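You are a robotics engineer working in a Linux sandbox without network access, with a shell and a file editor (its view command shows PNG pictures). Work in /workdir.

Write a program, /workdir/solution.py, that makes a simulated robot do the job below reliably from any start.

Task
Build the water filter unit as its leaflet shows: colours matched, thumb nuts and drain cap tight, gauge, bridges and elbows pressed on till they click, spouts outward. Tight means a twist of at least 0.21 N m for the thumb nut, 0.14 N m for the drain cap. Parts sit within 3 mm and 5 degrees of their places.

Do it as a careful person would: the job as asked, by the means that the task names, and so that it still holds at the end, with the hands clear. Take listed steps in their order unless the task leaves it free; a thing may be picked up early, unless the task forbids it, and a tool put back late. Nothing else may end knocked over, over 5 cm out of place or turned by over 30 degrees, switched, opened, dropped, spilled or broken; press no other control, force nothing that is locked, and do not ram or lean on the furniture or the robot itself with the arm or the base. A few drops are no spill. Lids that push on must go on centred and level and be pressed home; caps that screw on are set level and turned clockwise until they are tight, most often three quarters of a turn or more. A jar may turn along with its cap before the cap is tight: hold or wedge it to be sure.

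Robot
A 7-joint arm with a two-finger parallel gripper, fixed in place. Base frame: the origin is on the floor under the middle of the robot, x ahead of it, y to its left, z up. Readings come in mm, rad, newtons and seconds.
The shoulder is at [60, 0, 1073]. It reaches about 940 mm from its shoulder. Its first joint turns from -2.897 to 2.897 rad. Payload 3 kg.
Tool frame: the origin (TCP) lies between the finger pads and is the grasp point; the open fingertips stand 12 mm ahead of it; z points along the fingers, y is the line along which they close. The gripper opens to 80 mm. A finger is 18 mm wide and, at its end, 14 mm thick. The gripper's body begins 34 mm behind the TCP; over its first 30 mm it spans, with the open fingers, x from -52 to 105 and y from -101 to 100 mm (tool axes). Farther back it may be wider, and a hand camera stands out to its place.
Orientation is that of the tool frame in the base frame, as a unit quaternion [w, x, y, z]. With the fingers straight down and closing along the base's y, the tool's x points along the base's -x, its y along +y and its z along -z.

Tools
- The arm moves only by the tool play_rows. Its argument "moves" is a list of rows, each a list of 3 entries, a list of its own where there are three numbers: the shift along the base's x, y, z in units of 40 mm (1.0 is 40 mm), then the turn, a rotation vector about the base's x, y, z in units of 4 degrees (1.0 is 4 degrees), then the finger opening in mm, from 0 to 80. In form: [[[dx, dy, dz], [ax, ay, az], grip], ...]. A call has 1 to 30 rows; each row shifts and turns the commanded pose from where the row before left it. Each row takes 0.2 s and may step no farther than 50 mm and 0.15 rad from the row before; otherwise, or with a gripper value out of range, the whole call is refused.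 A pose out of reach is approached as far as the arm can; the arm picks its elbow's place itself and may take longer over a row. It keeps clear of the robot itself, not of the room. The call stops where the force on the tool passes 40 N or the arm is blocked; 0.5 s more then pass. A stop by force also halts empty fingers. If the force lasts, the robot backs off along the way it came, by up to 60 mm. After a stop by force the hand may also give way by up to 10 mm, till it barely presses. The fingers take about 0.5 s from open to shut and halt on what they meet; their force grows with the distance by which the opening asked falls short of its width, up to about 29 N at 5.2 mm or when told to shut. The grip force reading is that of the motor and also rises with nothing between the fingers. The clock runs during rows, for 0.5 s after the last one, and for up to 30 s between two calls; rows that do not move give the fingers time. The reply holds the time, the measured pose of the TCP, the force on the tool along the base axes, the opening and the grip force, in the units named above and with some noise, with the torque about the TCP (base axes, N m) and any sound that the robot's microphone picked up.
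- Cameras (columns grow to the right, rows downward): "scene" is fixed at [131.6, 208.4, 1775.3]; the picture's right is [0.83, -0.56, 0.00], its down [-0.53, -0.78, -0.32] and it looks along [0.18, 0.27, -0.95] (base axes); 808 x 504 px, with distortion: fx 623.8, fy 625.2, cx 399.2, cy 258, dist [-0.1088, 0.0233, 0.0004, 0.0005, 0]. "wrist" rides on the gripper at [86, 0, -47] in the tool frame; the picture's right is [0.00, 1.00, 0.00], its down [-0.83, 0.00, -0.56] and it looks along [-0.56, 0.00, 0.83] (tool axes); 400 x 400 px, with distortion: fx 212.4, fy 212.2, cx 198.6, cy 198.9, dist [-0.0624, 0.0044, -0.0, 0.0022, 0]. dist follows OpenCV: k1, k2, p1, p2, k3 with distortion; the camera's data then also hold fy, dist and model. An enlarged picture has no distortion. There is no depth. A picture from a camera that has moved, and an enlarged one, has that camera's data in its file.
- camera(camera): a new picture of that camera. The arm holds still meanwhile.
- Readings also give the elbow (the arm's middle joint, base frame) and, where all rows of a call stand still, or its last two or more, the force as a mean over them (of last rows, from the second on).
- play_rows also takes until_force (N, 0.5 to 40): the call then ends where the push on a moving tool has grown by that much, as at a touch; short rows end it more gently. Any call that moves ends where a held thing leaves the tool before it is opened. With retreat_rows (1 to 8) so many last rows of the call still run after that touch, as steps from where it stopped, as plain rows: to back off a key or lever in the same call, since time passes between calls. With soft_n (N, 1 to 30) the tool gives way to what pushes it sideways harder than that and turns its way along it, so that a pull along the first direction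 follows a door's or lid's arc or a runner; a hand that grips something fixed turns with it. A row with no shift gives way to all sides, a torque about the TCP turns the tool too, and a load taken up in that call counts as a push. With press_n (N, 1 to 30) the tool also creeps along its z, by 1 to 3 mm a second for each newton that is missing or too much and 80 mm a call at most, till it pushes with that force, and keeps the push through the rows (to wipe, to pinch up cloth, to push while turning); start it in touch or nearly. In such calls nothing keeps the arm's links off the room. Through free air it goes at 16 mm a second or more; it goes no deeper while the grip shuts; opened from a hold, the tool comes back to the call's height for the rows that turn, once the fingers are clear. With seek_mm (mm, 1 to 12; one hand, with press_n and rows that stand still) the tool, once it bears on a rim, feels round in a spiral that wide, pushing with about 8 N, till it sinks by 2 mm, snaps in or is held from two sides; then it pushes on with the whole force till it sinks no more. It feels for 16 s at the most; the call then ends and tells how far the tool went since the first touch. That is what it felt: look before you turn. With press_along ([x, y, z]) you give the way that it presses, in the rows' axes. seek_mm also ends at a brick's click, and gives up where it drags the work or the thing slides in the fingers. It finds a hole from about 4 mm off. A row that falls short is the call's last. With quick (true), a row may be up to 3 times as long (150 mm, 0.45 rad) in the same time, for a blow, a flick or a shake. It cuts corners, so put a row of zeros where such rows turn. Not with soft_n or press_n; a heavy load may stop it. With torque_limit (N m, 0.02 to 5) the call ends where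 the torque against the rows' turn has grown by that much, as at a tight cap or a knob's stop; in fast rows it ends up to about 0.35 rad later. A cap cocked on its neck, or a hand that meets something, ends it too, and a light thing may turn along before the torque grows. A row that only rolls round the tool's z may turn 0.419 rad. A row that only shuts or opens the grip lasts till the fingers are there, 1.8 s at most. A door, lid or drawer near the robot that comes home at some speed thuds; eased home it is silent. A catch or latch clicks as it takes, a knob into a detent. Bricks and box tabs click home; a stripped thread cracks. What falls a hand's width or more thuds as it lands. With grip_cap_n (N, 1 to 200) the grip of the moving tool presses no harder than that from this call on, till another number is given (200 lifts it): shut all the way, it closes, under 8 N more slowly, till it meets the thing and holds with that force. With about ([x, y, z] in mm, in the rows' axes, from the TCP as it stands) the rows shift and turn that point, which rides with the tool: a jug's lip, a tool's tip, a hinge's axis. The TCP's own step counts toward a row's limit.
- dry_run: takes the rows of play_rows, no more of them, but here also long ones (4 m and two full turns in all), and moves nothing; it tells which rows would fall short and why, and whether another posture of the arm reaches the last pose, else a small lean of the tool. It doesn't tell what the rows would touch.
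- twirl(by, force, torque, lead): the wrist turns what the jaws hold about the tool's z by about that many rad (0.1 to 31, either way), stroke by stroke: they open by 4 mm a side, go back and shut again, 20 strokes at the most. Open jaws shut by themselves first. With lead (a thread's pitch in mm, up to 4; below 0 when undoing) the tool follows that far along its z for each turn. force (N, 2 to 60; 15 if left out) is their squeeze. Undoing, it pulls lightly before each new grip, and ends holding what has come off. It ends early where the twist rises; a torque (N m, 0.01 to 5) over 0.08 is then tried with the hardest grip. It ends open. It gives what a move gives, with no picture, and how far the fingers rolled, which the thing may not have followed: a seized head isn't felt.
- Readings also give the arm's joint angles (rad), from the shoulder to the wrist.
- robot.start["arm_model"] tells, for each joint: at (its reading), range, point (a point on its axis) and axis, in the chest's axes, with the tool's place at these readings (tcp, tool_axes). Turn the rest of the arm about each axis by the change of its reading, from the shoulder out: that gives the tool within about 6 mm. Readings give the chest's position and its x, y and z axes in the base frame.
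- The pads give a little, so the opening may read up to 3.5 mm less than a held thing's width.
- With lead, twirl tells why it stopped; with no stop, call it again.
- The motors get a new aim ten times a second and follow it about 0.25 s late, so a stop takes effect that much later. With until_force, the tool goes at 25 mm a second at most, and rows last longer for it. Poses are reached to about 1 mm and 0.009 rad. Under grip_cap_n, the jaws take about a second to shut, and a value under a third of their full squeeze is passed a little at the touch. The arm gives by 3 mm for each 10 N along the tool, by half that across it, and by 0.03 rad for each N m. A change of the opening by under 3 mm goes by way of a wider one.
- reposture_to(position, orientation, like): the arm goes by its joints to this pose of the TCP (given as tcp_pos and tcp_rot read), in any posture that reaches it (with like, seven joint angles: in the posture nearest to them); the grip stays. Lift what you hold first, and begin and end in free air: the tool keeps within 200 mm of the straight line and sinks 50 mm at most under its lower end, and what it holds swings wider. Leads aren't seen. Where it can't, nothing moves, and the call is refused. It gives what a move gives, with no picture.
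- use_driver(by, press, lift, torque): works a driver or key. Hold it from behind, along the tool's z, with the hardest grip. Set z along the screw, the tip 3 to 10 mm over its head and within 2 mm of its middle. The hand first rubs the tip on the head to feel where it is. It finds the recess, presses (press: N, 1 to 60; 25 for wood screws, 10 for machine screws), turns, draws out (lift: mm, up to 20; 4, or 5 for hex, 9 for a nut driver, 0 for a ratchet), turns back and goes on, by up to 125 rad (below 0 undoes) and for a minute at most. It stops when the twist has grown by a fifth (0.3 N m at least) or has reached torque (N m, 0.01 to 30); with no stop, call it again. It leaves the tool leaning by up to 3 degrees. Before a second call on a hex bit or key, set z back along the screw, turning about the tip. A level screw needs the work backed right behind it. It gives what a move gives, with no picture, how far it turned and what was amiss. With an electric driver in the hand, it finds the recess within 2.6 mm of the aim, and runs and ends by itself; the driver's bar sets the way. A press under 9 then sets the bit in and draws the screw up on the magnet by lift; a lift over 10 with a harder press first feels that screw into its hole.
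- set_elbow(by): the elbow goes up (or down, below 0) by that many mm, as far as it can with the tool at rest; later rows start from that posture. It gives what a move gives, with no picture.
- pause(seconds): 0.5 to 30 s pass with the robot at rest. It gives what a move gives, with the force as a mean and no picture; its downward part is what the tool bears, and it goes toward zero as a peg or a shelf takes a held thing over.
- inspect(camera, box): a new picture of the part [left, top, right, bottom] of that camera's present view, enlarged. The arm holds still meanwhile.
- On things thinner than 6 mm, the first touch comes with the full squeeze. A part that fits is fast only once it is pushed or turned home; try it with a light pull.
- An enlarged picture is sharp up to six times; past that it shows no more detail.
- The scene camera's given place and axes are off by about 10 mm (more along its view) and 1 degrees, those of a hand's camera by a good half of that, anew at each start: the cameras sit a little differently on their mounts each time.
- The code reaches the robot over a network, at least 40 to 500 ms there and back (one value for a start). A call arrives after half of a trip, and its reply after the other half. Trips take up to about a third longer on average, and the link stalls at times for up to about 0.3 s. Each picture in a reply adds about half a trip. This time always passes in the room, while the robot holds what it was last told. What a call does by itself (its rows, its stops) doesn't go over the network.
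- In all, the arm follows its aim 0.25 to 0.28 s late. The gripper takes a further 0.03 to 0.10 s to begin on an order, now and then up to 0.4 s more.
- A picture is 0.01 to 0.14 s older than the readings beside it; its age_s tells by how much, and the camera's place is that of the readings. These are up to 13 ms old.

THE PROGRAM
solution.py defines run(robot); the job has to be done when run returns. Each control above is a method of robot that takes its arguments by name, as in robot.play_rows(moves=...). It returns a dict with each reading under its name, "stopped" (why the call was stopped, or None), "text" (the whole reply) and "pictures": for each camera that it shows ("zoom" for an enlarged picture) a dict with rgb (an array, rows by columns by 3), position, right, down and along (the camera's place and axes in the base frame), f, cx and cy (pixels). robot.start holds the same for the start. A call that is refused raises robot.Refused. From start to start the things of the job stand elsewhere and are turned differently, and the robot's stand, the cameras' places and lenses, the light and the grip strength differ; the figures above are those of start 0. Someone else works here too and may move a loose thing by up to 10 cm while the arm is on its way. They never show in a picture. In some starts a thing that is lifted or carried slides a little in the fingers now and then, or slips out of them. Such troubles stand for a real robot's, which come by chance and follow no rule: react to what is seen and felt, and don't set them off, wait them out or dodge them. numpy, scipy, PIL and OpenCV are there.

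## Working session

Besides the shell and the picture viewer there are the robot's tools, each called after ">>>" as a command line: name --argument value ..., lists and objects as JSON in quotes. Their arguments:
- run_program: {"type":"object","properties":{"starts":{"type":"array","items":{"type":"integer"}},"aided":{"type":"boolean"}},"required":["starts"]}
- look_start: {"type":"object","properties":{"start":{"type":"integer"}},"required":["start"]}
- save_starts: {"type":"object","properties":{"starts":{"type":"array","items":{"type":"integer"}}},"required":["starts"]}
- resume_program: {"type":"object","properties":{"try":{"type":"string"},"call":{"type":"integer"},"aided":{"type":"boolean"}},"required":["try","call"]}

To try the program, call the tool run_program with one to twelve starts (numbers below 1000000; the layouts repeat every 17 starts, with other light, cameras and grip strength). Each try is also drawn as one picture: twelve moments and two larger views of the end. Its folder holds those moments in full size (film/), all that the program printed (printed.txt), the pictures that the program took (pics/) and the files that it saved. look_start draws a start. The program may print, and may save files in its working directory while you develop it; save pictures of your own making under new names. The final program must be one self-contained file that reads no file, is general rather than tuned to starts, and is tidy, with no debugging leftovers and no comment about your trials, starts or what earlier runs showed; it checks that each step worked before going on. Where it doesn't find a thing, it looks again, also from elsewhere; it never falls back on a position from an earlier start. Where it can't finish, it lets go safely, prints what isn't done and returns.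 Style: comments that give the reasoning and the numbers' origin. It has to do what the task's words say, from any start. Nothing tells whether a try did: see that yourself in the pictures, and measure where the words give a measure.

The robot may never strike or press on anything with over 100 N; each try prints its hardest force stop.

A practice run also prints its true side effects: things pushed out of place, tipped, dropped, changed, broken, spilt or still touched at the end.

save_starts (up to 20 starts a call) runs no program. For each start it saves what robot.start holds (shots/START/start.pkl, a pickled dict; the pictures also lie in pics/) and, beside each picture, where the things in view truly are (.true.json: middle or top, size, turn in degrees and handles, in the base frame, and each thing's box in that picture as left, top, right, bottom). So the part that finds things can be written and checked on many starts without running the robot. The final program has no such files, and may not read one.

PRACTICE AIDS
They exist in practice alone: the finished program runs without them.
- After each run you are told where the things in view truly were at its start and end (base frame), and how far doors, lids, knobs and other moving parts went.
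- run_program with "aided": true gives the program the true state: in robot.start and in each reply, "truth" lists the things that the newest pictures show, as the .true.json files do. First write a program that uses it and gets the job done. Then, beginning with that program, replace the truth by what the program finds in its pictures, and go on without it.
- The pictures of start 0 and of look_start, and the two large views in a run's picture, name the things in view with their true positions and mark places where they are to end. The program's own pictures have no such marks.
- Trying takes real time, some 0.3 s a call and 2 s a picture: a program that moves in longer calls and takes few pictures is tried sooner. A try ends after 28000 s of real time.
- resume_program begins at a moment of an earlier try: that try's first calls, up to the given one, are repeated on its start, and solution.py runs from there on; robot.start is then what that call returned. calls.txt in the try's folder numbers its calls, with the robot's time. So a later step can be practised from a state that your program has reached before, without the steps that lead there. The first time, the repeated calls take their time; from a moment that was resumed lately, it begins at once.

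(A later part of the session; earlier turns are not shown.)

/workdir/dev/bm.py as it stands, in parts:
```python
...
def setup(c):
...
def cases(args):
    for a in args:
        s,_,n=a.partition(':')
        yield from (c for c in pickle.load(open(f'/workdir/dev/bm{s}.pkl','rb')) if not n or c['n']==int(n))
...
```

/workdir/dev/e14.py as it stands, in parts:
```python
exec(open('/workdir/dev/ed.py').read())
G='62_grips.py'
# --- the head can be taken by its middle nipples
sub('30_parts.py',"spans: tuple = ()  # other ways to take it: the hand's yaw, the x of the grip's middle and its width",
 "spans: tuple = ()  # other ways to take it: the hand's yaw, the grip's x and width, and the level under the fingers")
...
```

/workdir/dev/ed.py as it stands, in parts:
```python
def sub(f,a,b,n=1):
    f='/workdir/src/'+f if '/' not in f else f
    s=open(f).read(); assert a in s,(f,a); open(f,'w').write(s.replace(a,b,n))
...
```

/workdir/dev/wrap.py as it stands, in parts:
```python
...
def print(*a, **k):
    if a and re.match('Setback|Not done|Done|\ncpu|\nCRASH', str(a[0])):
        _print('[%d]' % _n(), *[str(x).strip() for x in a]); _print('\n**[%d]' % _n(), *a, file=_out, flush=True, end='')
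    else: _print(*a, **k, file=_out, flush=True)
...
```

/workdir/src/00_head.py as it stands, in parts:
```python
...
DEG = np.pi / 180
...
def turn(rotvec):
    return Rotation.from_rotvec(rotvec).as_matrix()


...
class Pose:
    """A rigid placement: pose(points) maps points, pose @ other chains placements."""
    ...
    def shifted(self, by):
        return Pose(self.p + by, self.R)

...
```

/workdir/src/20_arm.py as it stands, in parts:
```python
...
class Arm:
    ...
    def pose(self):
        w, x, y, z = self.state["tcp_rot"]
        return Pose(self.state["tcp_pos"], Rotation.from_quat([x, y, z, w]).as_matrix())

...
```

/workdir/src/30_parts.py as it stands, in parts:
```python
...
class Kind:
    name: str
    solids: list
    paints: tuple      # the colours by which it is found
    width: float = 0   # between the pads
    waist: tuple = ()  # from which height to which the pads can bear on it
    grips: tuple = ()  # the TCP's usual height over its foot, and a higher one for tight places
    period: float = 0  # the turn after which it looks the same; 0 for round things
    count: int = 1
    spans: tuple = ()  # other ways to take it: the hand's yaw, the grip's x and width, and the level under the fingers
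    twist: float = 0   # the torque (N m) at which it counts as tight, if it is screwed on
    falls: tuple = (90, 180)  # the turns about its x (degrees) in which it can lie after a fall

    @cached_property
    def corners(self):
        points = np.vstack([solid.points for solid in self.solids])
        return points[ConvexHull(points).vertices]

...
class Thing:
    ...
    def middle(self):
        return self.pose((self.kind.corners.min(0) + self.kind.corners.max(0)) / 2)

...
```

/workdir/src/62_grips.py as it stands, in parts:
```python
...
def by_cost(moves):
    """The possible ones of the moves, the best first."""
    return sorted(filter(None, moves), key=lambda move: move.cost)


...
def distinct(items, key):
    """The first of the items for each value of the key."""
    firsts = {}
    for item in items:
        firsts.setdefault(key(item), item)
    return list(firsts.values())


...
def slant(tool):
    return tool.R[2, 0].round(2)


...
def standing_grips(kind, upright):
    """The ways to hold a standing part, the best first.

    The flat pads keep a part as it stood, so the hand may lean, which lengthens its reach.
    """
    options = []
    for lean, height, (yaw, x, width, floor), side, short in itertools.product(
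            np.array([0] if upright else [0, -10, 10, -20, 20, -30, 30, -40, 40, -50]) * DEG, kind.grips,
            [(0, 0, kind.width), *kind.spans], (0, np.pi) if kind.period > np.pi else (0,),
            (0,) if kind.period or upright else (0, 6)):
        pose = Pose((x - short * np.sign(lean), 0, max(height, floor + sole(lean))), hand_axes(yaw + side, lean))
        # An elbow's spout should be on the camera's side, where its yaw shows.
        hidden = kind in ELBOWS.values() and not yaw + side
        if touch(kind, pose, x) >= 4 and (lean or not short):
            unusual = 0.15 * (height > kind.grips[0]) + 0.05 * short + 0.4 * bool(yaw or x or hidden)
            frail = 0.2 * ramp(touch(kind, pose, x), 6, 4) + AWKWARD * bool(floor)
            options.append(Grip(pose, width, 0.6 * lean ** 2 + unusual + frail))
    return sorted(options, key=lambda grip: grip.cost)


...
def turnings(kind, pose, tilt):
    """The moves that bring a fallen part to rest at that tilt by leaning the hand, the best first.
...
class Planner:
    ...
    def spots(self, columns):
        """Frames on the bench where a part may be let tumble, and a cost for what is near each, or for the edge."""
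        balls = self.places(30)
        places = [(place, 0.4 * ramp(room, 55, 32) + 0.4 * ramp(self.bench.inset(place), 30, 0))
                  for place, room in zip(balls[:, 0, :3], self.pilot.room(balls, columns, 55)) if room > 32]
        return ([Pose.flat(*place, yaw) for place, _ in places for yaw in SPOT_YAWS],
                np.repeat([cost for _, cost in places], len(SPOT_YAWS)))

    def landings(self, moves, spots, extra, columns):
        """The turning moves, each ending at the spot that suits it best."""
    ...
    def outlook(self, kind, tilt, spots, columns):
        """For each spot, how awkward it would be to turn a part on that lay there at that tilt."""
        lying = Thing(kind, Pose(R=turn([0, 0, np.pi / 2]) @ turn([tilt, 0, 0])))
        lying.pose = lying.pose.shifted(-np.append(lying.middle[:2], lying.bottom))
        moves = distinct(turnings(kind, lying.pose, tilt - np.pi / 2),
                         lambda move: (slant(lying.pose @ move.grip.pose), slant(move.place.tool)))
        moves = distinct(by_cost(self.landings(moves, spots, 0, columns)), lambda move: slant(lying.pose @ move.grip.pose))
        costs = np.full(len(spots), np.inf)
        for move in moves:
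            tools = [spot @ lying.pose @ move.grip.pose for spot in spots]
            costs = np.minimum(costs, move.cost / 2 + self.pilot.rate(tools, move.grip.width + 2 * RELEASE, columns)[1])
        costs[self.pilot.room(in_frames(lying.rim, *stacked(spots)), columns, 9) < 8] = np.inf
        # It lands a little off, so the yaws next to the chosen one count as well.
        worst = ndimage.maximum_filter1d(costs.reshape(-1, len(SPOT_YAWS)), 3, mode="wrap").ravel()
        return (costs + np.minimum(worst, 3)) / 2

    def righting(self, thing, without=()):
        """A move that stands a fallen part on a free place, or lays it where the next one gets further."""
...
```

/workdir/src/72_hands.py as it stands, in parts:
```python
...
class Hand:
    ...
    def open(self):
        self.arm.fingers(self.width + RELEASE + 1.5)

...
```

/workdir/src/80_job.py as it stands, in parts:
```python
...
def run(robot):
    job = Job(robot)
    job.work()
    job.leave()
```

```bash
cd /workdir; cat src/70_scout.py src/51_find.py
```

```text
# ---------------------------------------------------------------- getting to know the bench

class Scout:
    """Finds the base, the parts and whatever else is in the way."""

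    def __init__(self, eyes, pilot):
        self.eyes, self.pilot, self.arm, self.bench = eyes, pilot, pilot.arm, pilot.bench
        self.unsure = []    # guesses at where things that were moved or dropped may be
        self.missed = []    # things that were once taken for gone
        self.sought = []    # the kinds that were still missing after the last search all over the bench
        self.before = None  # a Search in the pictures of the bench as it was at first
        self.yaws = itertools.cycle((-50, 50, 0, -90, 90))

    def look_down_on(self, point, height, yaws=(0,), leans=(-15, -25, -5, 5)):
        """Brings the hand to that height over the bench, or 60 mm more, its camera looking at the point.

        Yaws count in degrees from the arm's own direction; the first that can be reached is taken.
        """
        return self.pilot.visit([
            self.eyes.pose_for(point, hand_axes(self.pilot.bearing(point) + yaw * DEG, lean * DEG), z)
            for z, yaw, lean in itertools.product(self.bench.level + height + np.array([0, 60]), yaws, leans)])

    def from_three_sides(self, point, height, leans, picture):
        views = [picture() for yaws in ((0, 180), (-80, -50, -110), (80, 50, 110))
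                 if self.look_down_on(point, height, yaws, leans)]
        return views or [picture()]

    def search(self, views, thing):
        return Search(views, self.bench.things([thing]), thing.bottom, thing.kind.paints, self.before)

    def locate_base(self):
        """The scene camera shows roughly where the base is, unless the arm is in its way."""
        views = [View(picture) for picture in self.eyes.robot.start["pictures"].values()]
        for view in views:
            view.balance()
        self.arm.fingers(80)
        self.arm.rise(max(self.bench.level + 350 - self.arm.pose.p[2], 0))
        ahead = self.pilot.bearing(self.arm.pose.p)
        for swing in (0, -60, 60, -100, 100):
            if swing:
                yaw = ahead + swing * DEG
                spot = Pose.flat(*self.pilot.chain.shoulder[:2], self.bench.level + 400, yaw)([380, 0, 0])
                self.pilot.visit([Pose(spot, hand_axes(yaw))])
                views = [self.eyes.scene(), self.eyes.wide()]
            pose = find_base(views, self.bench.level)
            if pose and self.look_down_on(pose.p, 350):
                view = self.eyes.wide()
                view.balance()
                self.eyes.gain = view.gain
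                pose = find_base([view], self.bench.level)
                if pose:
                    self.bench.base.pose = pose
                    return
        raise Setback("the base was not found")

    def calibrate(self):
        """Views from all round, and steep and slanted ones, part the camera's errors from the base's."""
        base, views = self.bench.base.pose, []
        for yaws, leans, height in (((0,), (-34, -25, -15), 315), ((-75, -60), (-10, -20, -30), 315),
                                    ((0,), (10, 0), 315), ((50,), (-25, -15, -5), 420),
                                    ((100, 80), (0, -12, -25), 315), ((175, 160), (-20, -30, -40), 315)):
            if self.look_down_on(base(LABEL_SPOTS.mean(0)), height, yaws, leans):
                views += [self.eyes.zoom(base(spot), 45) for spot in LABEL_SPOTS]
        self.bench.base.pose = self.eyes.calibrate(views, base)

    def check_base(self):
        """Measures the base's place anew from its labels, wherever it has got to."""
        bench = self.bench
        for yaws in ((0, -40, 40), (60, -60, 0), (-60, 0)):
            self.look_down_on(bench.base.pose(LABEL_SPOTS.mean(0)), 350, yaws, (-30, -22, -15))
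            rough = find_base([self.eyes.wide()], bench.level) or bench.base.pose
            views = [self.eyes.zoom(rough(spot), 35) for spot in LABEL_SPOTS]
            # The lettering would catch a fit that starts more than 4 mm off.
            starts = [bench.base.pose, find_base(views + [self.eyes.wide()], bench.level) or rough]
            for base in starts:
                x, share = fit(views, BASE.solids, ("red", "blue"), lambda x: base @ Pose.flat(*x[:2], 0, x[2]),
                               np.zeros(3), [5, 5, 0.04], (3, 1.5, 1), bench.hiders([bench.base]))
                if share > 0.8:
                    return bench.move_base(base @ Pose.flat(*x[:2], 0, x[2]))
        raise Setback("the base isn't where it was")

    def tour(self, yaw):
        """Stops at places from which the camera sees the bench all round the base."""
        for aim in ((-290, 130), (-300, -80), (0, -100), (230, -80), (230, 150), (130, 330), (0, 150), (-200, 330)):
            if self.look_down_on(self.bench.base.pose([*aim, 0]), 370, (yaw, yaw / 2, 0), (-22, -15, -5, 5)):
                yield self.arm.pose

    def survey(self):
        """Finds the parts as they are laid out, and the furniture; gives the pictures."""
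        bench, groups = self.bench, []
        for pose in self.tour(0):
            groups.append([self.eyes.wide()])
            # Two steps at right angles let edges of any direction show their parallax.
            for side in (-1, 1):
                self.arm.follow([pose.shifted(pose.R @ [50, side * 35, 0] * [1, 1, 0])])
                groups[-1].append(self.eyes.wide())
        views, doubtful = sum(groups, []), []
        for kind in filter(self.missing, KINDS):
            found = Search(views, bench.things(), bench.level).find(kind, kind.rests[:1], self.near_base)
            for score, thing in found[:self.missing(kind)]:
                (bench.loose if score > SURE else doubtful).append(thing)
        free = Search(views, bench.things(), bench.level).free
        points = np.vstack([stereo_points(group, bench.level, free[group[0]]) for group in groups])
        # A doubtful part counts as furniture till a close look has shown what it is.
        if doubtful:
            bench.furniture = furniture_relief(points, bench.base.pose, bench.columns())
            self.take_stock(views, None, doubtful)
        bench.furniture = furniture_relief(points, bench.base.pose, bench.columns())
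        # The bench goes on behind the base, where the leaflet stands.
        places = [thing.pose.p for thing in bench.things()] + list(bench.base.pose(grid([-160, 160], 200, 0)))
        bench.area = cv2.convexHull(np.float32(places)[:, :2].copy())
        self.before = Search([group[0] for group in groups], bench.things(), bench.level)
        return views

    def near_base(self, place):
        """The kit is laid out round its base; farther in front, the robot's own stand would pass for black parts."""
        return np.all(np.abs(self.bench.base.pose.inv()(place)[:2]) < [520, 340])

    def in_open(self, middle):
        """The leaflet pictures the parts, and these pictures seem to lie under it."""
        over = middle + (middle[2] - self.bench.level + 30) * UP
        return self.near_base(middle) and self.bench.furniture.gaps(np.array([[[*over, 0]]]))[0] > 0

    def on_unit(self, place):
        return np.all(np.abs(self.bench.base.pose.inv()(place)[:2]) < [170, 70])

    def missing(self, kind):
        return kind.count - sum(thing.kind is kind for thing in self.bench.things())

    def unseen(self, views, things, least):
        """Those of the things whose place is in sight, but shows too little of their paint."""
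        scores = [self.search(views, thing).score(thing) for thing in things]
        return [thing for thing, score in zip(things, scores) if score is not None and score < least]

    def take_stock(self, views, before, guesses=()):
        """Forgets the parts that are gone from their places, and finds missing ones however they lie."""
        bench = self.bench
        for thing in self.unseen(views, bench.loose, 0.3):
            bench.loose.remove(thing)
        for kind in filter(self.missing, KINDS):
            # A guess gets a closer look even if it is out of sight from here, or scores badly.
            found = [(max(self.search(views, thing).score(thing) or 0, 0.4), thing)
                     for thing in guesses if thing.kind is kind]
            for height in (0, PLATE_TOP, SHOULDER, HEAD_TOP):
                search = Search(views, bench.things(), bench.level + height, kind.paints, before)
                found += search.find(kind, kind.rests, self.on_unit if height > PLATE_TOP else self.in_open)
            tried = []
            for score, thing in sorted(found, key=lambda pair: -pair[0]):
                fresh = all(np.linalg.norm((thing.middle - other)[:2]) > 30 for other in tried)
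                if self.missing(kind) and score > 0.3 and fresh and len(tried) < kind.count + 2:
                    tried.append(thing.middle)
                    self.examine(thing)

    def examine(self, rough):
        """Looks closely from three sides at what may be a part, and if it is one, notes how it lies."""
        bench = self.bench
        # Seen steeply, a part's sides mirror the bench and lose their colour.
        views = self.from_three_sides(rough.middle, 220, (0, -8, -16, -25), lambda: self.eyes.zoom(rough.corners, 25))
        search, under = self.search(views, rough), np.array([[[*rough.middle[:2], 0, 15]]])
        levels = [bench.level] + [column[6] for column in bench.columns() if gaps(under, column[None]) < 0]
        thing, merit = search.posed(rough, np.array(levels))
        # A part that is half covered fits badly, but it gives itself away by being new there.
        if merit > 0.8 or merit > 0.62 and search.novelty(thing) > 0.4:
            if thing.pose.tilt < 8 * DEG:
                thing.pose = Pose.about(thing.middle, swing(thing.pose.R[:, 2], UP)) @ thing.pose
            bench.loose.append(thing)
            # It may have been taken for furniture, and the fingers may brush what it lies against.
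            bench.furniture = bench.furniture.without(thing.middle, 40, max(70, thing.top - bench.level + 25))

    def look_again(self, all_over=False):
        """Looks where something may have changed and, if parts have gone missing, all over the bench."""
        while self.unsure:
            place = np.append(self.unsure[-1].middle[:2], self.bench.level)
            here = [thing for thing in self.unsure if np.linalg.norm((thing.middle - place)[:2]) < 90]
            self.unsure = [thing for thing in self.unsure if thing not in here]
            self.take_stock(self.from_three_sides(place, 280, (-15, -25, -5, 5), self.eyes.wide), self.before, here)
        # A part may lie among things of its own colour, so the second round discounts nothing.
        for before in (self.before, None):
            if all_over or any(self.missing(kind) for kind in KINDS if kind not in self.sought):
                self.take_stock([self.eyes.wide() for _ in self.tour(next(self.yaws))], before)
                all_over = False
        self.sought = list(filter(self.missing, KINDS))

    def lose(self, thing):
        self.bench.loose.remove(thing)
        self.unsure.append(thing)

    def close_look(self, thing):
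        """The part as an enlarged picture shows it, and the share of its outline that fits."""
        search = self.search([self.eyes.zoom(thing.corners, 12)], thing)
        found, share = search.closest(thing)
        if share < 0.7:
            other = search.closest(search.climbed(thing))
            found, share = other if other[1] > share + 0.1 else (found, share)
        return found, share

    def review(self, held=()):
        """Checks that the loose parts round the hand are still where they were; held ones hide them."""
        view = self.eyes.wide()
        view.hiders += held
        # Glare can make a part seem gone from one side, so none is taken for gone twice at a place.
        near = [thing for thing in self.bench.loose if np.linalg.norm((thing.middle - view.tool.p)[:2]) < 200
                and all(np.linalg.norm(thing.middle - other.middle) > 8 for other in self.missed)]
        for thing in self.unseen([view], near, 0.25):
            found, share = self.close_look(thing)
            if share < 0.55 or np.linalg.norm(found.middle - thing.middle) > 8:
                self.missed.append(thing)
                self.lose(thing)
                raise Setback(f"the {thing.kind.name} has been moved")

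    def pinpoint(self, thing):
        """Measures a loose part's place from close by; a plan holds only if it is about as expected."""
        found, share = self.close_look(thing)
        if share < 0.5:
            self.lose(thing)
            raise Setback(f"the {thing.kind.name} isn't where it was")
        turned = wrap(rotvec(found.pose.R @ thing.pose.R.T)[2], thing.period or 2 * np.pi)
        shift = np.linalg.norm(found.middle - thing.middle)
        thing.pose = Pose.about(found.middle, (turned - rotvec(found.pose.R @ thing.pose.R.T)[2]) * UP) @ found.pose
        if shift > 10 or abs(turned) > 12 * DEG:
            raise Setback(f"the {thing.kind.name} stands otherwise than it seemed")

    def socket_colours(self, views):
        """The cartridges' colours from IN to OUT; black is the socket that shows none of the others."""
        votes = {}
        for x, colour in itertools.product(SOCKET_XS, CARTRIDGES):
            points = self.bench.base.pose(25 * circle(24) + [x, ROW_Y, SOCKET_TOP])
            votes[x, colour] = colour in HUES and sum(
                likeness(view.sample(uv[None]), colour).mean()
                for view in views for uv in [view.project(points)] if view.inside(uv).all())
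        colours = max(itertools.permutations(CARTRIDGES),
                      key=lambda order: sum(votes[pair] for pair in zip(SOCKET_XS, order)))
        for socket, colour in zip(SOCKETS, colours):
            socket.colour = colour
        return colours
# ---------------------------------------------------------------- finding the parts

SURE = 0.62  # real parts score about 0.7 to 1, look-alikes in the leaflet or in shadows less


def contrast(view, thing, free):
    """How much more of the thing's paints there is within their outlines than around (up to 1).

    Only the free pixels count; None if too little of the thing is in sight.
    """
    paints, solids = [paint for paint in thing.kind.paints if paint in PAINTS], thing.solids
    uv = view.project(np.vstack([s.points for s in solids if s.colour in paints]))
    if view.inside(uv).mean() < 0.6:
        return None
    model = np.zeros(free.shape, np.uint8)
    # The cameras look down, so higher pieces cover lower ones.
    for solid in sorted(solids, key=lambda s: s.points[:, 2].max()):
        view.fill(model, solid, 1 + (*paints, solid.colour).index(solid.colour))
    rim = 2 * int(5 * view.px_per_mm(thing.pose.p)) + 1
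    shares = []
    for i, paint in enumerate(paints):
        want = (model == i + 1).astype(np.uint8)
        within = cv2.erode(want, cv2.getStructuringElement(cv2.MORPH_CROSS, (3, 3)))
        around = (cv2.dilate(want, np.ones((rim, rim))) - want) & free & (model == 0)
        if np.count_nonzero(within & free) > max(0.6 * np.count_nonzero(within), 8):
            shares.append(cv2.mean(view.paint(paint), within & free)[0] - cv2.mean(view.paint(paint), around)[0])
    return np.mean(shares) if shares else None


class Search:
    """Looks for things on a level in a set of pictures, past the things that are already known.

    Given a search in earlier pictures, it discounts the look-alikes that these show as well.
    """

    def __init__(self, views, known, level, paints=(), before=None):
        # What lies under the level can't hide a thing, but its paint could be taken for the thing's.
        similar = {*paints, *(["orange", "brass", "yellow"] if {"orange", "brass", "yellow"} & {*paints} else [])}
        self.hiders = [solid for thing in known for solid in thing.hiders
                       if solid.points[:, 2].max() > level + 3 or solid.colour in similar & {*HUES, "black"}]
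        self.free = {view: 1 - view.cover(self.hiders + view.hiders) for view in views}
        self.centre, self.level, self.before = known[0].pose.p, level, before

    def ratings(self, thing, views=None):
        """The contrast of the thing in each view that has it in sight, the best first."""
        rated = {view: contrast(view, thing, self.free[view]) for view in views or self.free}
        return dict(sorted((pair for pair in rated.items() if pair[1] is not None), key=lambda pair: -pair[1]))

    def score(self, thing):
        """Unknown things hide it in some views, so the better ones count. None if it is out of sight."""
        shares = list(self.ratings(thing).values())
        return np.percentile(shares, 60) if shares else None

    def novelty(self, thing):
        old = self.before and self.before.score(thing)
        return (self.score(thing) or 0) - max(old or 0, 0)

    def best(self, things, views=None):
        """The one of several poses at a place that looks most like the pictures."""
        # A view that loses sight of a pose says nothing for or against it.
        firsts = self.ratings(things[0], views or list(self.ratings(things[0]))[:4])
        return max(things, key=lambda thing: sum({**firsts, **self.ratings(thing, firsts)}.values()))

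    def climbed(self, thing):
        """The thing slid on its level for as long as its score rises."""
        views = list(self.ratings(thing))
        for step in (8, 8, 8, 4, 4):
            near = [Thing(thing.kind, thing.pose.shifted(by)) for by in step * grid([0, -1, 1], [0, -1, 1], 0)]
            thing = self.best(near, views[::len(views) // 6 + 1])
        return thing

    def refined(self, thing, reaches, tilt=0.0):
        """The thing moved until it fits, and the share of outline that does.

        It slides and turns on its level; given a spread of tilt, it is free in all ways.
        """
        def pose_of(x):
            return Pose.about(thing.middle, x[3:]).shifted(x[:3]) @ thing.pose

        views = list(self.ratings(thing))[:6] or list(self.free)
        x, share = fit(views, thing.kind.solids, thing.kind.paints, pose_of, np.zeros(6),
                       np.array([30, 30, 50 * tilt, tilt, tilt, 0.5 * bool(thing.period)]), reaches, self.hiders)
        return Thing(thing.kind, pose_of(x)), share

    def closest(self, thing, reaches=(7, 4, 2, 1)):
        """The same from all yaws for a standing elbow, as only its outline tells which way it points."""
        yaws = np.arange(0, 360, 30) * DEG if thing.kind in ELBOWS.values() and thing.stands else [0]
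        fits = [self.refined(Thing(thing.kind, thing.pose @ Pose.flat(0, 0, 0, yaw)), reaches) for yaw in yaws]
        return max(fits, key=lambda found: found[1])

    def agreement(self, places, colour, size):
        """For a square grid of places 5 mm apart, how well the views agree on a patch of this paint and size."""
        votes, seen = np.zeros((2, *places.shape[:2]))
        for view, free in self.free.items():
            uv = view.project(places)
            shown = view.inside(uv)
            u, v = uv[shown].round().astype(int).T
            votes[shown] += free[v, u] * view.paint(colour)[v, u]
            seen[shown] += free[v, u]
        votes, seen = (ndimage.gaussian_filter(counts, size / 3 / 5) for counts in (votes, seen))
        return votes / (seen + 0.5) - (self.before.agreement(places, colour, size) if self.before else 0)

    def patches(self, colour, z, size):
        """The middles of such patches at the level z."""
        cells = np.arange(-560, 561, 5)
        places = grid(cells + self.centre[0], cells + self.centre[1], z).reshape(len(cells), -1, 3)
        agreement = self.agreement(places, colour, size)
        return places[(agreement == ndimage.maximum_filter(agreement, 5)) & (agreement > 0.15)]

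    def crossing(self, colour, near):
        """The point where the lines of sight to this paint's nearest patch meet, in a list, if there are two."""
        across, eyes = [], []
        for view, free in self.free.items():
            places, areas = blobs(view, colour, near[2], free)
            miss = np.linalg.norm(places - near, axis=1) + 1e3 * (areas < 60)
            if miss.min(initial=1e3) < 60:
                ray = unit(places[miss.argmin()] - view.pose.p)
                across.append(np.eye(3) - np.outer(ray, ray))
                eyes.append(across[-1] @ view.pose.p)
        return [np.linalg.lstsq(np.vstack(across), np.concatenate(eyes), rcond=None)[0]] if eyes[1:] else []

    def posed(self, rough, levels):
        """How a thing that may have tumbled lies, and the merit of that guess: about 1.4 at best.

        It mostly rests on one of the levels; propped up by something, it can lie anyhow.
        """
        kind, starts, options = rough.kind, [rough], []
        for rest in kind.rests:
            point = np.append(rough.middle[:2], levels[0] + kind.mark(rest)[1][2])
            things = kind.turned(rest, point, rough.pose.yaw)
            # The head's two bands have already told its yaw.
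            starts.append(self.climbed(things[0] if kind is HEAD else self.best(things)))
        for tilt in np.arange(0, max(kind.falls) + 1, 45) * DEG:
            rolls = np.arange(0, kind.period * (0 < tilt < 3) or 0.1, 45.1 * DEG)
            rests = [Pose(R=turn([tilt, 0, 0]) @ turn(roll * UP)) for roll in rolls]
            starts += [self.best([thing for rest in rests for thing in kind.turned(rest, point)])
                       for point in self.crossing(kind.mark(rests[0])[0], rough.middle)]
        # The paint of a round thing looks the same end for end; only the outline tells.
        starts += [Thing(kind, Pose.about(start.pose(kind.centre(kind.paints[0])), np.pi * UP) @ start.pose)
                   for start in starts if start.period and not kind.period]
        for start in starts:
            free, _ = self.refined(start, (9, 6, 4, 2), 0.2)
            for thing, doubt in ((free, 0.15), (free.settled(levels), 0)):
                thing, share = self.refined(thing, (2, 1))
                options.append((thing, share + 0.5 * (self.score(thing) or 0) - doubt - 0.04 * (not thing.stands)))
        thing, merit = max(options, key=lambda option: option[1])
        # The cap's outline is much the same either way up.
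        if kind is CAP and not thing.period:
            thing.pose = kind.rests[-1 if self.hollow(thing) else 0].shifted([*thing.middle[:2], thing.bottom])
        return thing, merit

    def hollow(self, thing):
        """Whether the middle of the thing's upper face is darker than the rest, as a bore 12 mm wide is."""
        rings = np.multiply.outer([3, 9], circle(16)) + [*thing.middle[:2], thing.top]
        return np.median([np.divide(*view.sample(view.project(rings)).mean((1, 2))) for view in self.free]) < 0.87

    def guesses(self, kind, rest):
        """Groups of things in that pose of rest; each group stands for one place where one may be."""
        paint, middle = kind.mark(rest)
        if kind is HEAD:
            reds, blues = (self.patches(colour, self.level + 2 * middle[2], 25) for colour in ("red", "blue"))
            return [[Thing(kind, between_marks(red, blue, self.level + middle[2]) @ rest.shifted(-middle))]
                    for red, blue in itertools.product(reds, blues) if abs(np.linalg.norm(blue - red) - 230) < 15]
        # A standing cartridge shows the side of its band, which lies up to its radius off its axis.
        offsets = (0, -14, 14) if kind in CARTRIDGES.values() and not rest.tilt else 0
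        return [[thing for by in grid(offsets, offsets, 0) for thing in kind.turned(rest, place + by)]
                for place in self.patches(paint, self.level + middle[2], max(kind.width, 24))]

    def find(self, kind, rests, allowed):
        """The things of this kind at allowed places, with their scores, the best first."""
        rough = [self.best(things) for rest in rests for things in self.guesses(kind, rest)
                 if allowed(things[0].middle)]
        kept = []
        for thing in sorted(rough, key=self.novelty, reverse=True)[:kind.count + 7]:
            thing, share = self.closest(self.climbed(thing), (7, 5, 3))
            # The right paint in the wrong outline is no part.
            if all(np.linalg.norm(thing.middle - other.middle) > 20 for _, other in kept):
                kept.append((min(self.novelty(thing), share + 0.1), thing))
            if sum(score > SURE + 0.1 for score, _ in kept) == kind.count:
                break
        return sorted(kept, key=lambda pair: -pair[0])
```

```bash
cd /workdir; cat dev/bm.py dev/pl.py dev/q8.py dev/lib.py dev/ed.py dev/build.sh; grep -c . dev/bm_v7.txt; grep STUCK dev/bm_v7.txt
```

```text
# plays the made-up drops: bm.py layouts... or bm.py s:n ...
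exec(open('/workdir/dev/pl.py').read().split("if __name__")[0])
W={}
def setup(c):
    s=c['s']
    if s not in W: W[s]=world(s)
    b,P=W[s]; P=Planner(P.pilot); T=lambda t:Thing(KN[t[0]],Pose(t[1],t[2])); b.loose,b.fitted=[T(t) for t in c['loose']],[T(t) for t in c['fitted']]
    steps=[]
    for g in leaflet(list(CARTRIDGES)):
        g=[s for s in g if not any(t.kind is s.kind and np.linalg.norm(t.pose.p-b.base.pose(s.seat.p))<5 for t in b.fitted)]
        if g: steps.append(g)
    return b,P,steps
def play(c):
    b,P,steps=setup(c); Bi=b.base.pose.inv(); thing=b.loose[-1]; t0=time.time(); out=[]; ok=False
    tag='%d:%d %s(%d,%d,%d)t%.0f f%d'%(c['s'],c['n'],thing.kind.name.split()[-1][:4],*Bi(thing.middle),thing.pose.tilt/DEG,len(b.fitted))
    for _ in range(9):
        m=P.making_room([thing],steps) if not thing.stands or P.later(thing,steps)>3 else None
        if not m:
            due=[s for s in steps[0] if s.kind is thing.kind]
            ok=thing.stands and bool(P.later(thing,steps)<np.inf or due and P.fitting(thing,due[0],b.columns([thing]))); break
        th=m.thing
        if m.stroke:
            m.stroke.thing.pose=m.stroke.moved; out.append('%s%.1f'%('R' if m.grip else 'N',m.stroke.cost))
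            if not m.grip: continue
        b.loose.remove(th); new=Thing(th.kind,m.goal)
        if not th.stands: new=new.settled(np.array([b.level])) if new.pose.tilt>60*DEG else Thing(th.kind,Pose.flat(*new.middle[:2],b.level,new.pose.yaw))
        b.loose.append(new); out.append('%s%.1f'%('t' if th is thing else 'a',m.cost))
        if th is thing: thing=new
    print('OK   ' if ok else 'STUCK',tag,'%.0fs'%(time.time()-t0),*out,flush=True)
def cases(args):
    for a in args:
        s,_,n=a.partition(':')
        yield from (c for c in pickle.load(open(f'/workdir/dev/bm{s}.pkl','rb')) if not n or c['n']==int(n))
if __name__=='__main__':
    for c in cases(sys.argv[1:]): play(c)
exec(open('/workdir/dev/lib.py').read())
import time
class R: 
    def __init__(s,st): s.start=st
def world(s):
    D=pickle.load(open(f'/workdir/dev/lay{s}.pkl','rb'))
    arm=Arm(R(D['start'])); b=Bench(arm.chain.shoulder); K=[Thing(KN[n],Pose(p,Rm)) for n,p,Rm in D['things']]
    b.base=K[0]; b.loose=K[1:]; b.furniture=furniture_relief(np.load(f'/workdir/dev/pts{s}.npy'),K[0].pose,b.columns())
    b.area=cv2.convexHull(np.float32([t.pose.p for t in K]+list(K[0].pose(grid([-160,160],200,0))))[:,:2].copy())
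    return b,Planner(Pilot(arm,b))
if __name__=='__main__':
  for s in map(int,sys.argv[1:]):
    b,P=world(s); out=[]; t=time.time(); steps=leaflet(list(CARTRIDGES)); Bi=b.base.pose.inv()
    for n in range(45):
        if not steps: break
        m=P.next_move(steps)
        if not m:
            m.step=steps[0][0]; m.thing=next(t for t in b.loose if t.kind is m.step.kind)
        th=m.thing; at='%s(%d,%d)'%(th.kind.name.split()[-1][:4],*Bi(th.pose.p)[:2])
        if m and not m.grip:
            th.pose=m.stroke.moved; out.append('NUDGE %s>(%d,%d) c%.1f L%d'%(at,*Bi(th.pose.p)[:2],m.cost,180.5-m.pick.tool.tilt/DEG)); continue
        if not m: out.append('**STUCK '+at)
        elif m.cost>1.1 or not m.step: out.append(at+('' if m.step else '>(%d,%d)'%tuple(Bi(m.goal.p)[:2]))+' %.1f+%.1f'%(m.pick.cost,m.place.cost)+(' L%d'%(180-m.pick.tool.tilt/DEG+.5) if m.pick.tool.tilt<3.1 else '')+(' s%.1f'%m.pick.q[2] if m.pick.q[2] else '')+(' SW' if m.pick.off.p[1] else ''))
        if m.stroke:
            k=m.stroke; out.append('RAKE %s(%d,%d)>(%d,%d) c%.1f L%d slant%d'%(k.thing.kind.name,*Bi(k.thing.pose.p)[:2],*Bi(k.moved.p)[:2],k.cost,180.5-k.start.tool.tilt/DEG,.5+(k.start.tool@k.grip.pose.inv()).tilt/DEG)); k.thing.pose=k.moved
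        b.loose.remove(th)
        if m.step:
            steps[0].remove(m.step); b.fitted.append(Thing(th.kind,b.base.pose@m.step.seat)); steps=[g for g in steps if g]
        else: b.loose.append(Thing(th.kind,m.goal))
    print(s,'%.0fs'%(time.time()-t),*out,sep='; ',flush=True)
exec(open("/workdir/dev/sk.py").read().split("\nif __name__")[0])
def play(name,b,P,steps,n=8):
    Bi=b.base.pose.inv(); out=[]; t=time.time(); ims=[plan_view(b,P,name)]
    for _ in range(n):
        if all(t.stands for t in b.loose): out.append('OK'); break
        m=P.next_move(steps)
        if not m: out.append('**STUCK'); break
        th=m.thing; at='%s(%d,%d)'%(th.kind.name.split()[-1][:4],*Bi(th.middle)[:2])
        if not m.grip:
            th.pose=m.stroke.moved; out.append('TOPPLE c%.1f tool %s yaw %.0f'%(m.cost,Bi(m.stroke.start.tool.p).round(),(Bi@m.stroke.start.tool).yaw/DEG)); continue
        if m.stroke: m.stroke.thing.pose=m.stroke.moved; out.append('RAKE')
        b.loose.remove(th)
        if m.step:
            steps[0].remove(m.step); b.fitted.append(Thing(th.kind,b.base.pose@m.step.seat)); steps=[g for g in steps if g]; out.append('.')
        else:
            new=Thing(th.kind,m.goal)
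            if not th.stands:
                new=new.settled(np.array([b.level])) if new.pose.tilt>60*DEG else Thing(th.kind,Pose.flat(*new.middle[:2],b.level,new.pose.yaw))
            out.append('%s>(%d,%d) c%.1f t%.0f%s%s'%(at,*Bi(new.middle)[:2],m.cost,new.pose.tilt/DEG,' ROLL'*bool(abs(m.pick.tool.R[2,1])>.1),' SKEW'*bool(m.pick.off.R[0,0]<.999)))
            b.loose.append(new)
    print(name,'%.0fs'%(time.time()-t),*out,sep='; ',flush=True); return ims+[plan_view(b,P,name)]
if __name__=='__main__':
  ims=[]
  for name in sys.argv[1:]:
    if name=='head':
        b,P,steps=case('031_start18'); t=Thing(HEAD,b.base.pose@Pose.flat(0,0,0,-1.5*DEG)@HEAD.rests[1]); t.pose=t.pose.shifted(b.base.pose([-69,-160,21])-t.middle); b.loose.append(t)
    else: b,P,steps=case(name)
    ims+=play(name,b,P,steps)
  tile(ims,4,'/workdir/dev/t%d.png'%(len(sys.argv)>2))
import glob, pickle, re, json, sys
from scipy.ndimage import gaussian_filter1d
for f in sorted(glob.glob('/workdir/src/*.py')): exec(compile(open(f).read(),f,'exec'))
np.set_printoptions(precision=2,suppress=True,linewidth=170)
def draw(view,solids,paints=None,k=1,tag=''):
    im=cv2.resize(view.rgb[...,::-1],None,fx=k,fy=k,interpolation=cv2.INTER_CUBIC)
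    paints=paints or list({s.colour for s in solids if s.colour})
    try:
        P,N,C=outline(view,solids,paints)
        for u in view.project(P): cv2.circle(im,tuple(int(round(((a+.5)*k-.5)*16)) for a in u),14,(255,0,255),-1,cv2.LINE_AA,4)
    except ValueError: pass
    cv2.putText(im,tag,(3,12),0,.45,(0,255,255),1)
    return im
def tile(ims,cols,out='/workdir/dev/t.png',size=None):
    if size: ims=[cv2.resize(i,None,fx=size/max(i.shape[:2]),fy=size/max(i.shape[:2]),interpolation=cv2.INTER_AREA) for i in ims]
    h=max(i.shape[0] for i in ims); w=max(i.shape[1] for i in ims)
    rows=-(-len(ims)//cols); W=np.zeros((rows*h,cols*w,3),np.uint8)
    for i,im in enumerate(ims): W[i//cols*h:i//cols*h+im.shape[0],i%cols*w:i%cols*w+im.shape[1]]=im
    cv2.imwrite(out,W)
def load(run,pat,fix=None):
    out=[]
    for e in pickle.load(open(glob.glob(f'/workdir/runs/{run}*/log.pkl')[0],'rb')):
        if re.search(pat,e['tag']):
            v=View(e['pic'],fix); v.tag=e['tag']; v.state=e.get('state'); out.append(v)
    return out
def shape_fit(views,make,x0,reaches=(2,1.2,.8,.5),paints=None,prior=3.0,label=''):
    """make(x)->placed solids; gradient edges where the paint isn't a known one."""
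    x0=np.array(x0,float); x=x0.copy()
    for reach in reaches:
        S=make(x); M=[]
        for v in views:
            try: P,N,C=outline(v,S,paints or list({s.colour for s in S if s.colour}))
            except ValueError: continue
            if len(P)<5: continue
            uv=v.project(P); sc=v.px_per_mm(P.mean(0)); R=int(max(2,reach*sc))
            own=np.argmin([np.abs((P@s.faces[:,:3].T+s.faces[:,3]).max(1))+np.array([abs(cv2.pointPolygonTest(h,tuple(map(float,u)),True)) for u in uv]) for s in S for h in [cv2.convexHull(v.project(s.points).astype(np.float32))]],axis=0)
            st=np.arange(-R-3,R+4); rgb=v.sample(uv[:,None]+N[:,None]*st[:,None])
            g=np.linalg.norm(gaussian_filter1d(rgb,.8,axis=1,order=1),axis=2)
            k=np.argmax(g[:,3:-3]*(1-.4*abs(st[3:-3])/R),1)+3; r=np.arange(len(k))
            a,b,c=g[r,k-1],g[r,k],g[r,k+1]; o=st[k]+np.clip(.5*(c-a)/np.maximum(2*b-a-c,1e-6),-.7,.7); f=b>2.5
            kn=np.isin(C,list(HUES))
            if kn.any(): o[kn],f[kn]=find_edges(v,uv[kn],N[kn],C[kn],R)
            M.append((v,own[f],(uv+N*o[:,None])[f],sc))
        def res(x):
            S=make(x); out=[]
            for v,own,E,sc in M:
                H=[cv2.convexHull(v.project(s.points).astype(np.float32)) for s in S]
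                out+=[cv2.pointPolygonTest(H[i],(float(e[0]),float(e[1])),True)/sc for i,e in zip(own,E)]
            return np.array(out)
        for it in range(3):
            r=res(x); J=np.column_stack([(res(x+d)-r)/.05 for d in np.eye(len(x))*.05])
            w=1/(1+(r/(reach*.4))**2)**2/.15**2*.2
            H=J.T*w@J+np.eye(len(x))/prior**2
            x=x-np.linalg.solve(H,J.T@(w*r)+(x-x0)/prior**2)
    print(label,x,'\n     sd',np.sqrt(np.diag(np.linalg.inv(H))),'med',np.median(abs(r)).round(3),len(r))
    return x
def start(s):
    d=pickle.load(open(f'/workdir/shots/{s}/start.pkl','rb'))
    T=json.load(open(f'/workdir/shots/{s}/pics/000_scene.true.json'))['things']
    b=[t for t in T if t['name']=='filter base'][0]
    return d,T,Pose.flat(b['centre'][0],b['centre'][1],740,b['yaw']*DEG)
def scene_fix(v,T):
    P=np.array([t['centre'] for t in T if t['size'][2]<31 and 'box' in t]); U=np.array([[(t['box'][0]+t['box'][2])/2-.5,(t['box'][1]+t['box'][3])/2-.5] for t in T if t['size'][2]<31 and 'box' in t])
    r=least_squares(lambda x:np.append((v.project(P,v.given.nudged(x))-U).ravel(),x/[10,10,15,.02,.02,.02]*.5),np.zeros(6),loss='soft_l1')
    return r.x
def tp(st):
    w,x,y,z=st['tcp_rot']; return Pose(st['tcp_pos'],Rotation.from_quat([x,y,z,w]).as_matrix())
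def getlog(run):
    return pickle.load(open(sorted(glob.glob(f'/workdir/runs/{run}/log.pkl'))[-1],'rb'))
def unpack(p): return {**p,'rgb':cv2.imdecode(p['rgb'],1)}
def shots(L,pat='.',cal=None):
    """Views of the calls whose stack matches pat; cal = dict(fix, offset, gain)."""
    out=[]; st=None
    for i,(name,kw,r,where) in enumerate(L['calls']):
        if 'tcp_pos' in r: st=r
        if r.get('pictures') and re.search(pat,' '.join(where)):
            for cam,p in r['pictures'].items():
                p=unpack(p); hand=kw.get('camera',cam)=='wrist'
                if cal and hand: p['position']=p['position']-cal['offset']
                v=View(p,cal['fix'] if cal and hand else None); v.tool=tp(st); v.state=st; v.i=i; v.tag='%d %s'%(i,' '.join(where[1:3])); v.age=p.get('age_s'); v.truth=r.get('truth')
                if hand: v.hiders=placed(finger_solids(st['width']),v.tool,hide=True)
                v.balance(cal['gain'] if cal and hand else None); out.append(v)
    return out
KN={k.name:k for k in KINDS+[BASE]}
def runof(s): return '01%d_start%d'%(7 if s<6 else 8,s)
def things_of(run,L=None):
    import os
    f=f'/workdir/runs/{run}/known.pkl'
    return [Thing(KN[n],Pose(p,R)) for n,p,R in (pickle.load(open(f,'rb')) if os.path.exists(f) else (L or getlog(run))['things'])]
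def sub(f,a,b,n=1):
    f='/workdir/src/'+f if '/' not in f else f
    s=open(f).read(); assert a in s,(f,a); open(f,'w').write(s.replace(a,b,n))
def between(f,a,b,new):
    f='/workdir/src/'+f if '/' not in f else f
    s=open(f).read(); i=s.index(a); j=s.index(b,i) if b else len(s); open(f,'w').write(s[:i]+new+s[j:])
#!/bin/bash
# build.sh [dev files...]: concatenates src/*.py (and the given dev files) into solution.py
cd /workdir; python3 - "$@" <<'PY'
import glob,sys
open('solution.py','w').write('\n\n\n'.join(open(f).read().strip('\n') for f in sorted(glob.glob('src/*.py'))+sys.argv[1:])+'\n')
PY
python3 -m py_compile solution.py && wc -l solution.py
382
STUCK 0:0 brid(74,89,15)t180 f0 3s
STUCK 0:1 brid(-56,99,15)t180 f0 3s
STUCK 2:5 gaug(204,166,14)t180 f0 25s t4.8
STUCK 2:6 cap(3,77,9)t180 f1 12s t7.1
STUCK 4:1 cart(157,76,22)t90 f0 17s a0.3
STUCK 4:13 ring(-114,-3,29)t0 f8 2s
STUCK 4:15 head(21,-122,21)t90 f10 0s N0.0
STUCK 6:7 cart(48,107,22)t90 f5 3s
STUCK 6:12 head(-40,-85,21)t90 f10 0s
STUCK 8:6 cap(145,136,9)t180 f0 7s
STUCK 11:2 brid(213,-101,8)t90 f0 2s
STUCK 11:15 nut(124,-24,33)t180 f12 10s
STUCK 13:7 cart(50,125,22)t90 f5 2s
STUCK 13:12 head(-46,-91,21)t90 f10 0s N0.1
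STUCK 15:1 cart(144,117,22)t90 f0 4s
STUCK 15:2 nut(231,26,7)t180 f0 7s t5.9
STUCK 15:14 head(-38,-54,47)t90 f10 0s
STUCK 15:15 nut(-28,-52,40)t90 f11 3s
STUCK 16:0 cart(86,119,22)t90 f0 1s
STUCK 1:8 ring(-106,-14,29)t0 f6 2s
STUCK 1:9 ring(-135,-10,29)t0 f7 2s
STUCK 3:6 cart(-37,130,22)t90 f5 4s
STUCK 3:9 ring(-131,5,29)t0 f8 2s
STUCK 3:17 elbo(83,82,8)t90 f16 3s
STUCK 3:18 elbo(-105,-27,41)t180 f17 2s
STUCK 5:16 head(-56,-115,21)t90 f10 0s N0.0
STUCK 7:0 nut(135,130,7)t180 f0 61s a2.5
STUCK 7:8 cart(286,147,22)t90 f0 6s
STUCK 7:12 cart(255,163,22)t90 f3 6s
STUCK 7:14 cart(41,95,22)t90 f5 3s
STUCK 9:2 nut(153,92,7)t180 f0 9s
STUCK 9:5 gaug(-3,-14,44)t90 f0 4s
STUCK 9:14 ring(98,-80,13)t90 f9 3s
STUCK 9:15 head(28,-89,21)t90 f10 0s N0.2
STUCK 10:3 cart(-262,117,22)t90 f0 6s
STUCK 10:5 brid(-327,3,15)t180 f0 2s
STUCK 10:7 gaug(191,-87,14)t180 f0 13s t5.5
STUCK 10:17 head(-24,-106,21)t90 f10 0s N0.1
STUCK 12:12 cart(156,148,22)t90 f5 2s
STUCK 12:21 brid(-15,-34,41)t0 f14 0s
STUCK 14:2 elbo(179,-42,15)t0 f0 5s
STUCK 14:13 head(-16,-107,21)t90 f10 0s N0.1
```

```bash
cd /workdir; export OMP_NUM_THREADS=1; cat > dev/e15.py <<'E'
exec(open('/workdir/dev/ed.py').read())
sub('62_grips.py','[(0, 0, kind.width), *kind.spans]','[(0, 0, kind.width, 0), *kind.spans]')
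sub('30_parts.py',"    spans: tuple = ()  # other ways to take it: the hand's yaw, the grip's x and width, and the level under the fingers",
 "    spans: tuple = ()  # other ways to take it: the hand's yaw, the grip's x, width and the level under the fingers")
sub('62_grips.py','''        moves = distinct(turnings(kind, lying.pose, tilt - np.pi / 2),
                         lambda move: (slant(lying.pose @ move.grip.pose), slant(move.place.tool)))
        moves = distinct(by_cost(self.landings(moves, spots, 0, columns)), lambda move: slant(lying.pose @ move.grip.pose))
        costs = np.full(len(spots), np.inf)
        for move in moves:
''','''        moves = distinct(turnings(kind, lying.pose, tilt - np.pi / 2),
                         lambda move: (slant(lying.pose @ move.grip.pose), slant(move.place.tool)))
        moves, costs = by_cost(self.landings(moves, spots, 0, columns)), np.full(len(spots), np.inf)
        for move in distinct(moves, lambda move: slant(lying.pose @ move.grip.pose)):
''')
E
python3 dev/e15.py; awk 'length>120{print FILENAME": "FNR}' src/*.py; python3 dev/bm.py 0:0 0:1 2:5
```

```text
src/30_parts.py: 104
STUCK 0:0 brid(74,89,15)t180 f0 163s t2.8 t2.2 t2.2 t2.2 t2.2 t2.2 t2.2 t2.3 t2.1
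STUCK 0:1 brid(-56,99,15)t180 f0 178s t2.8 t2.2 t2.2 t2.2 t2.2 t2.2 t2.3 t2.1 t2.2
OK    2:5 gaug(204,166,14)t180 f0 15s t6.6 t2.2 t2.2
```

```bash
cd /workdir; export OMP_NUM_THREADS=1; sed -n 104p src/30_parts.py; cat > dev/q14.py <<'E'
exec(open('/workdir/dev/bm.py').read().split("if __name__")[0])
import cProfile,pstats
c=next(cases([sys.argv[1]])); b,P,steps=setup(c); th=b.loose[-1]; kind=th.kind
columns=b.columns([th]); spots,extra=P.spots(columns); print(len(spots)//18,'places')
for tilt in (np.pi/2,np.pi):
    t=time.time()
    lying = Thing(kind, Pose(R=turn([0, 0, np.pi / 2]) @ turn([tilt, 0, 0])))
    lying.pose = lying.pose.shifted(-np.append(lying.middle[:2], lying.bottom))
    ms=turnings(kind,lying.pose,tilt-np.pi/2); print('tilt',tilt,len(ms),time.time()-t)
    ms=distinct(ms,lambda move: (slant(lying.pose @ move.grip.pose), slant(move.place.tool)))
    for m,l in zip(ms,P.landings(ms,spots,0,columns)): print('  pick lean %.0f place lean %.0f cost %.2f -> %.2f w %.0f'%(np.arcsin(slant(lying.pose@m.grip.pose))/DEG,np.arcsin(slant(m.place.tool))/DEG,m.cost,l.cost,m.grip.width))
    o=P.outlook(kind,tilt,spots,columns); print(np.sort(o)[:10],np.isfinite(o).sum(),time.time()-t)
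cProfile.run('m=P.righting(th)','/tmp/p'); pstats.Stats('/tmp/p').sort_stats('cumtime').print_stats(18)
E
python3 dev/q14.py 0:0 | cut -c1-150
```

```text
STUBS = [lathe([(26, 4), (38, 4)], "brass", (-58, -33, 0)), lathe([(26, 4.7), (35, 4.7), (36, 4)], "brass", (58, -33, 0))]Traceback (most recent call last):
  File "/workdir/dev/q14.py", line 1, in <module>
    exec(open('/workdir/dev/bm.py').read().split("if __name__")[0])
    ~~~~^^^^^^^^^^^^^^^^^^^^^^^^^^^^^^^^^^^^^^^^^^^^^^^^^^^^^^^^^^^
  File "<string>", line 2
    exec(open('/workdir/dev/pl.py').read().split("
                                                 ^
SyntaxError: unterminated string literal (detected at line 2)
```

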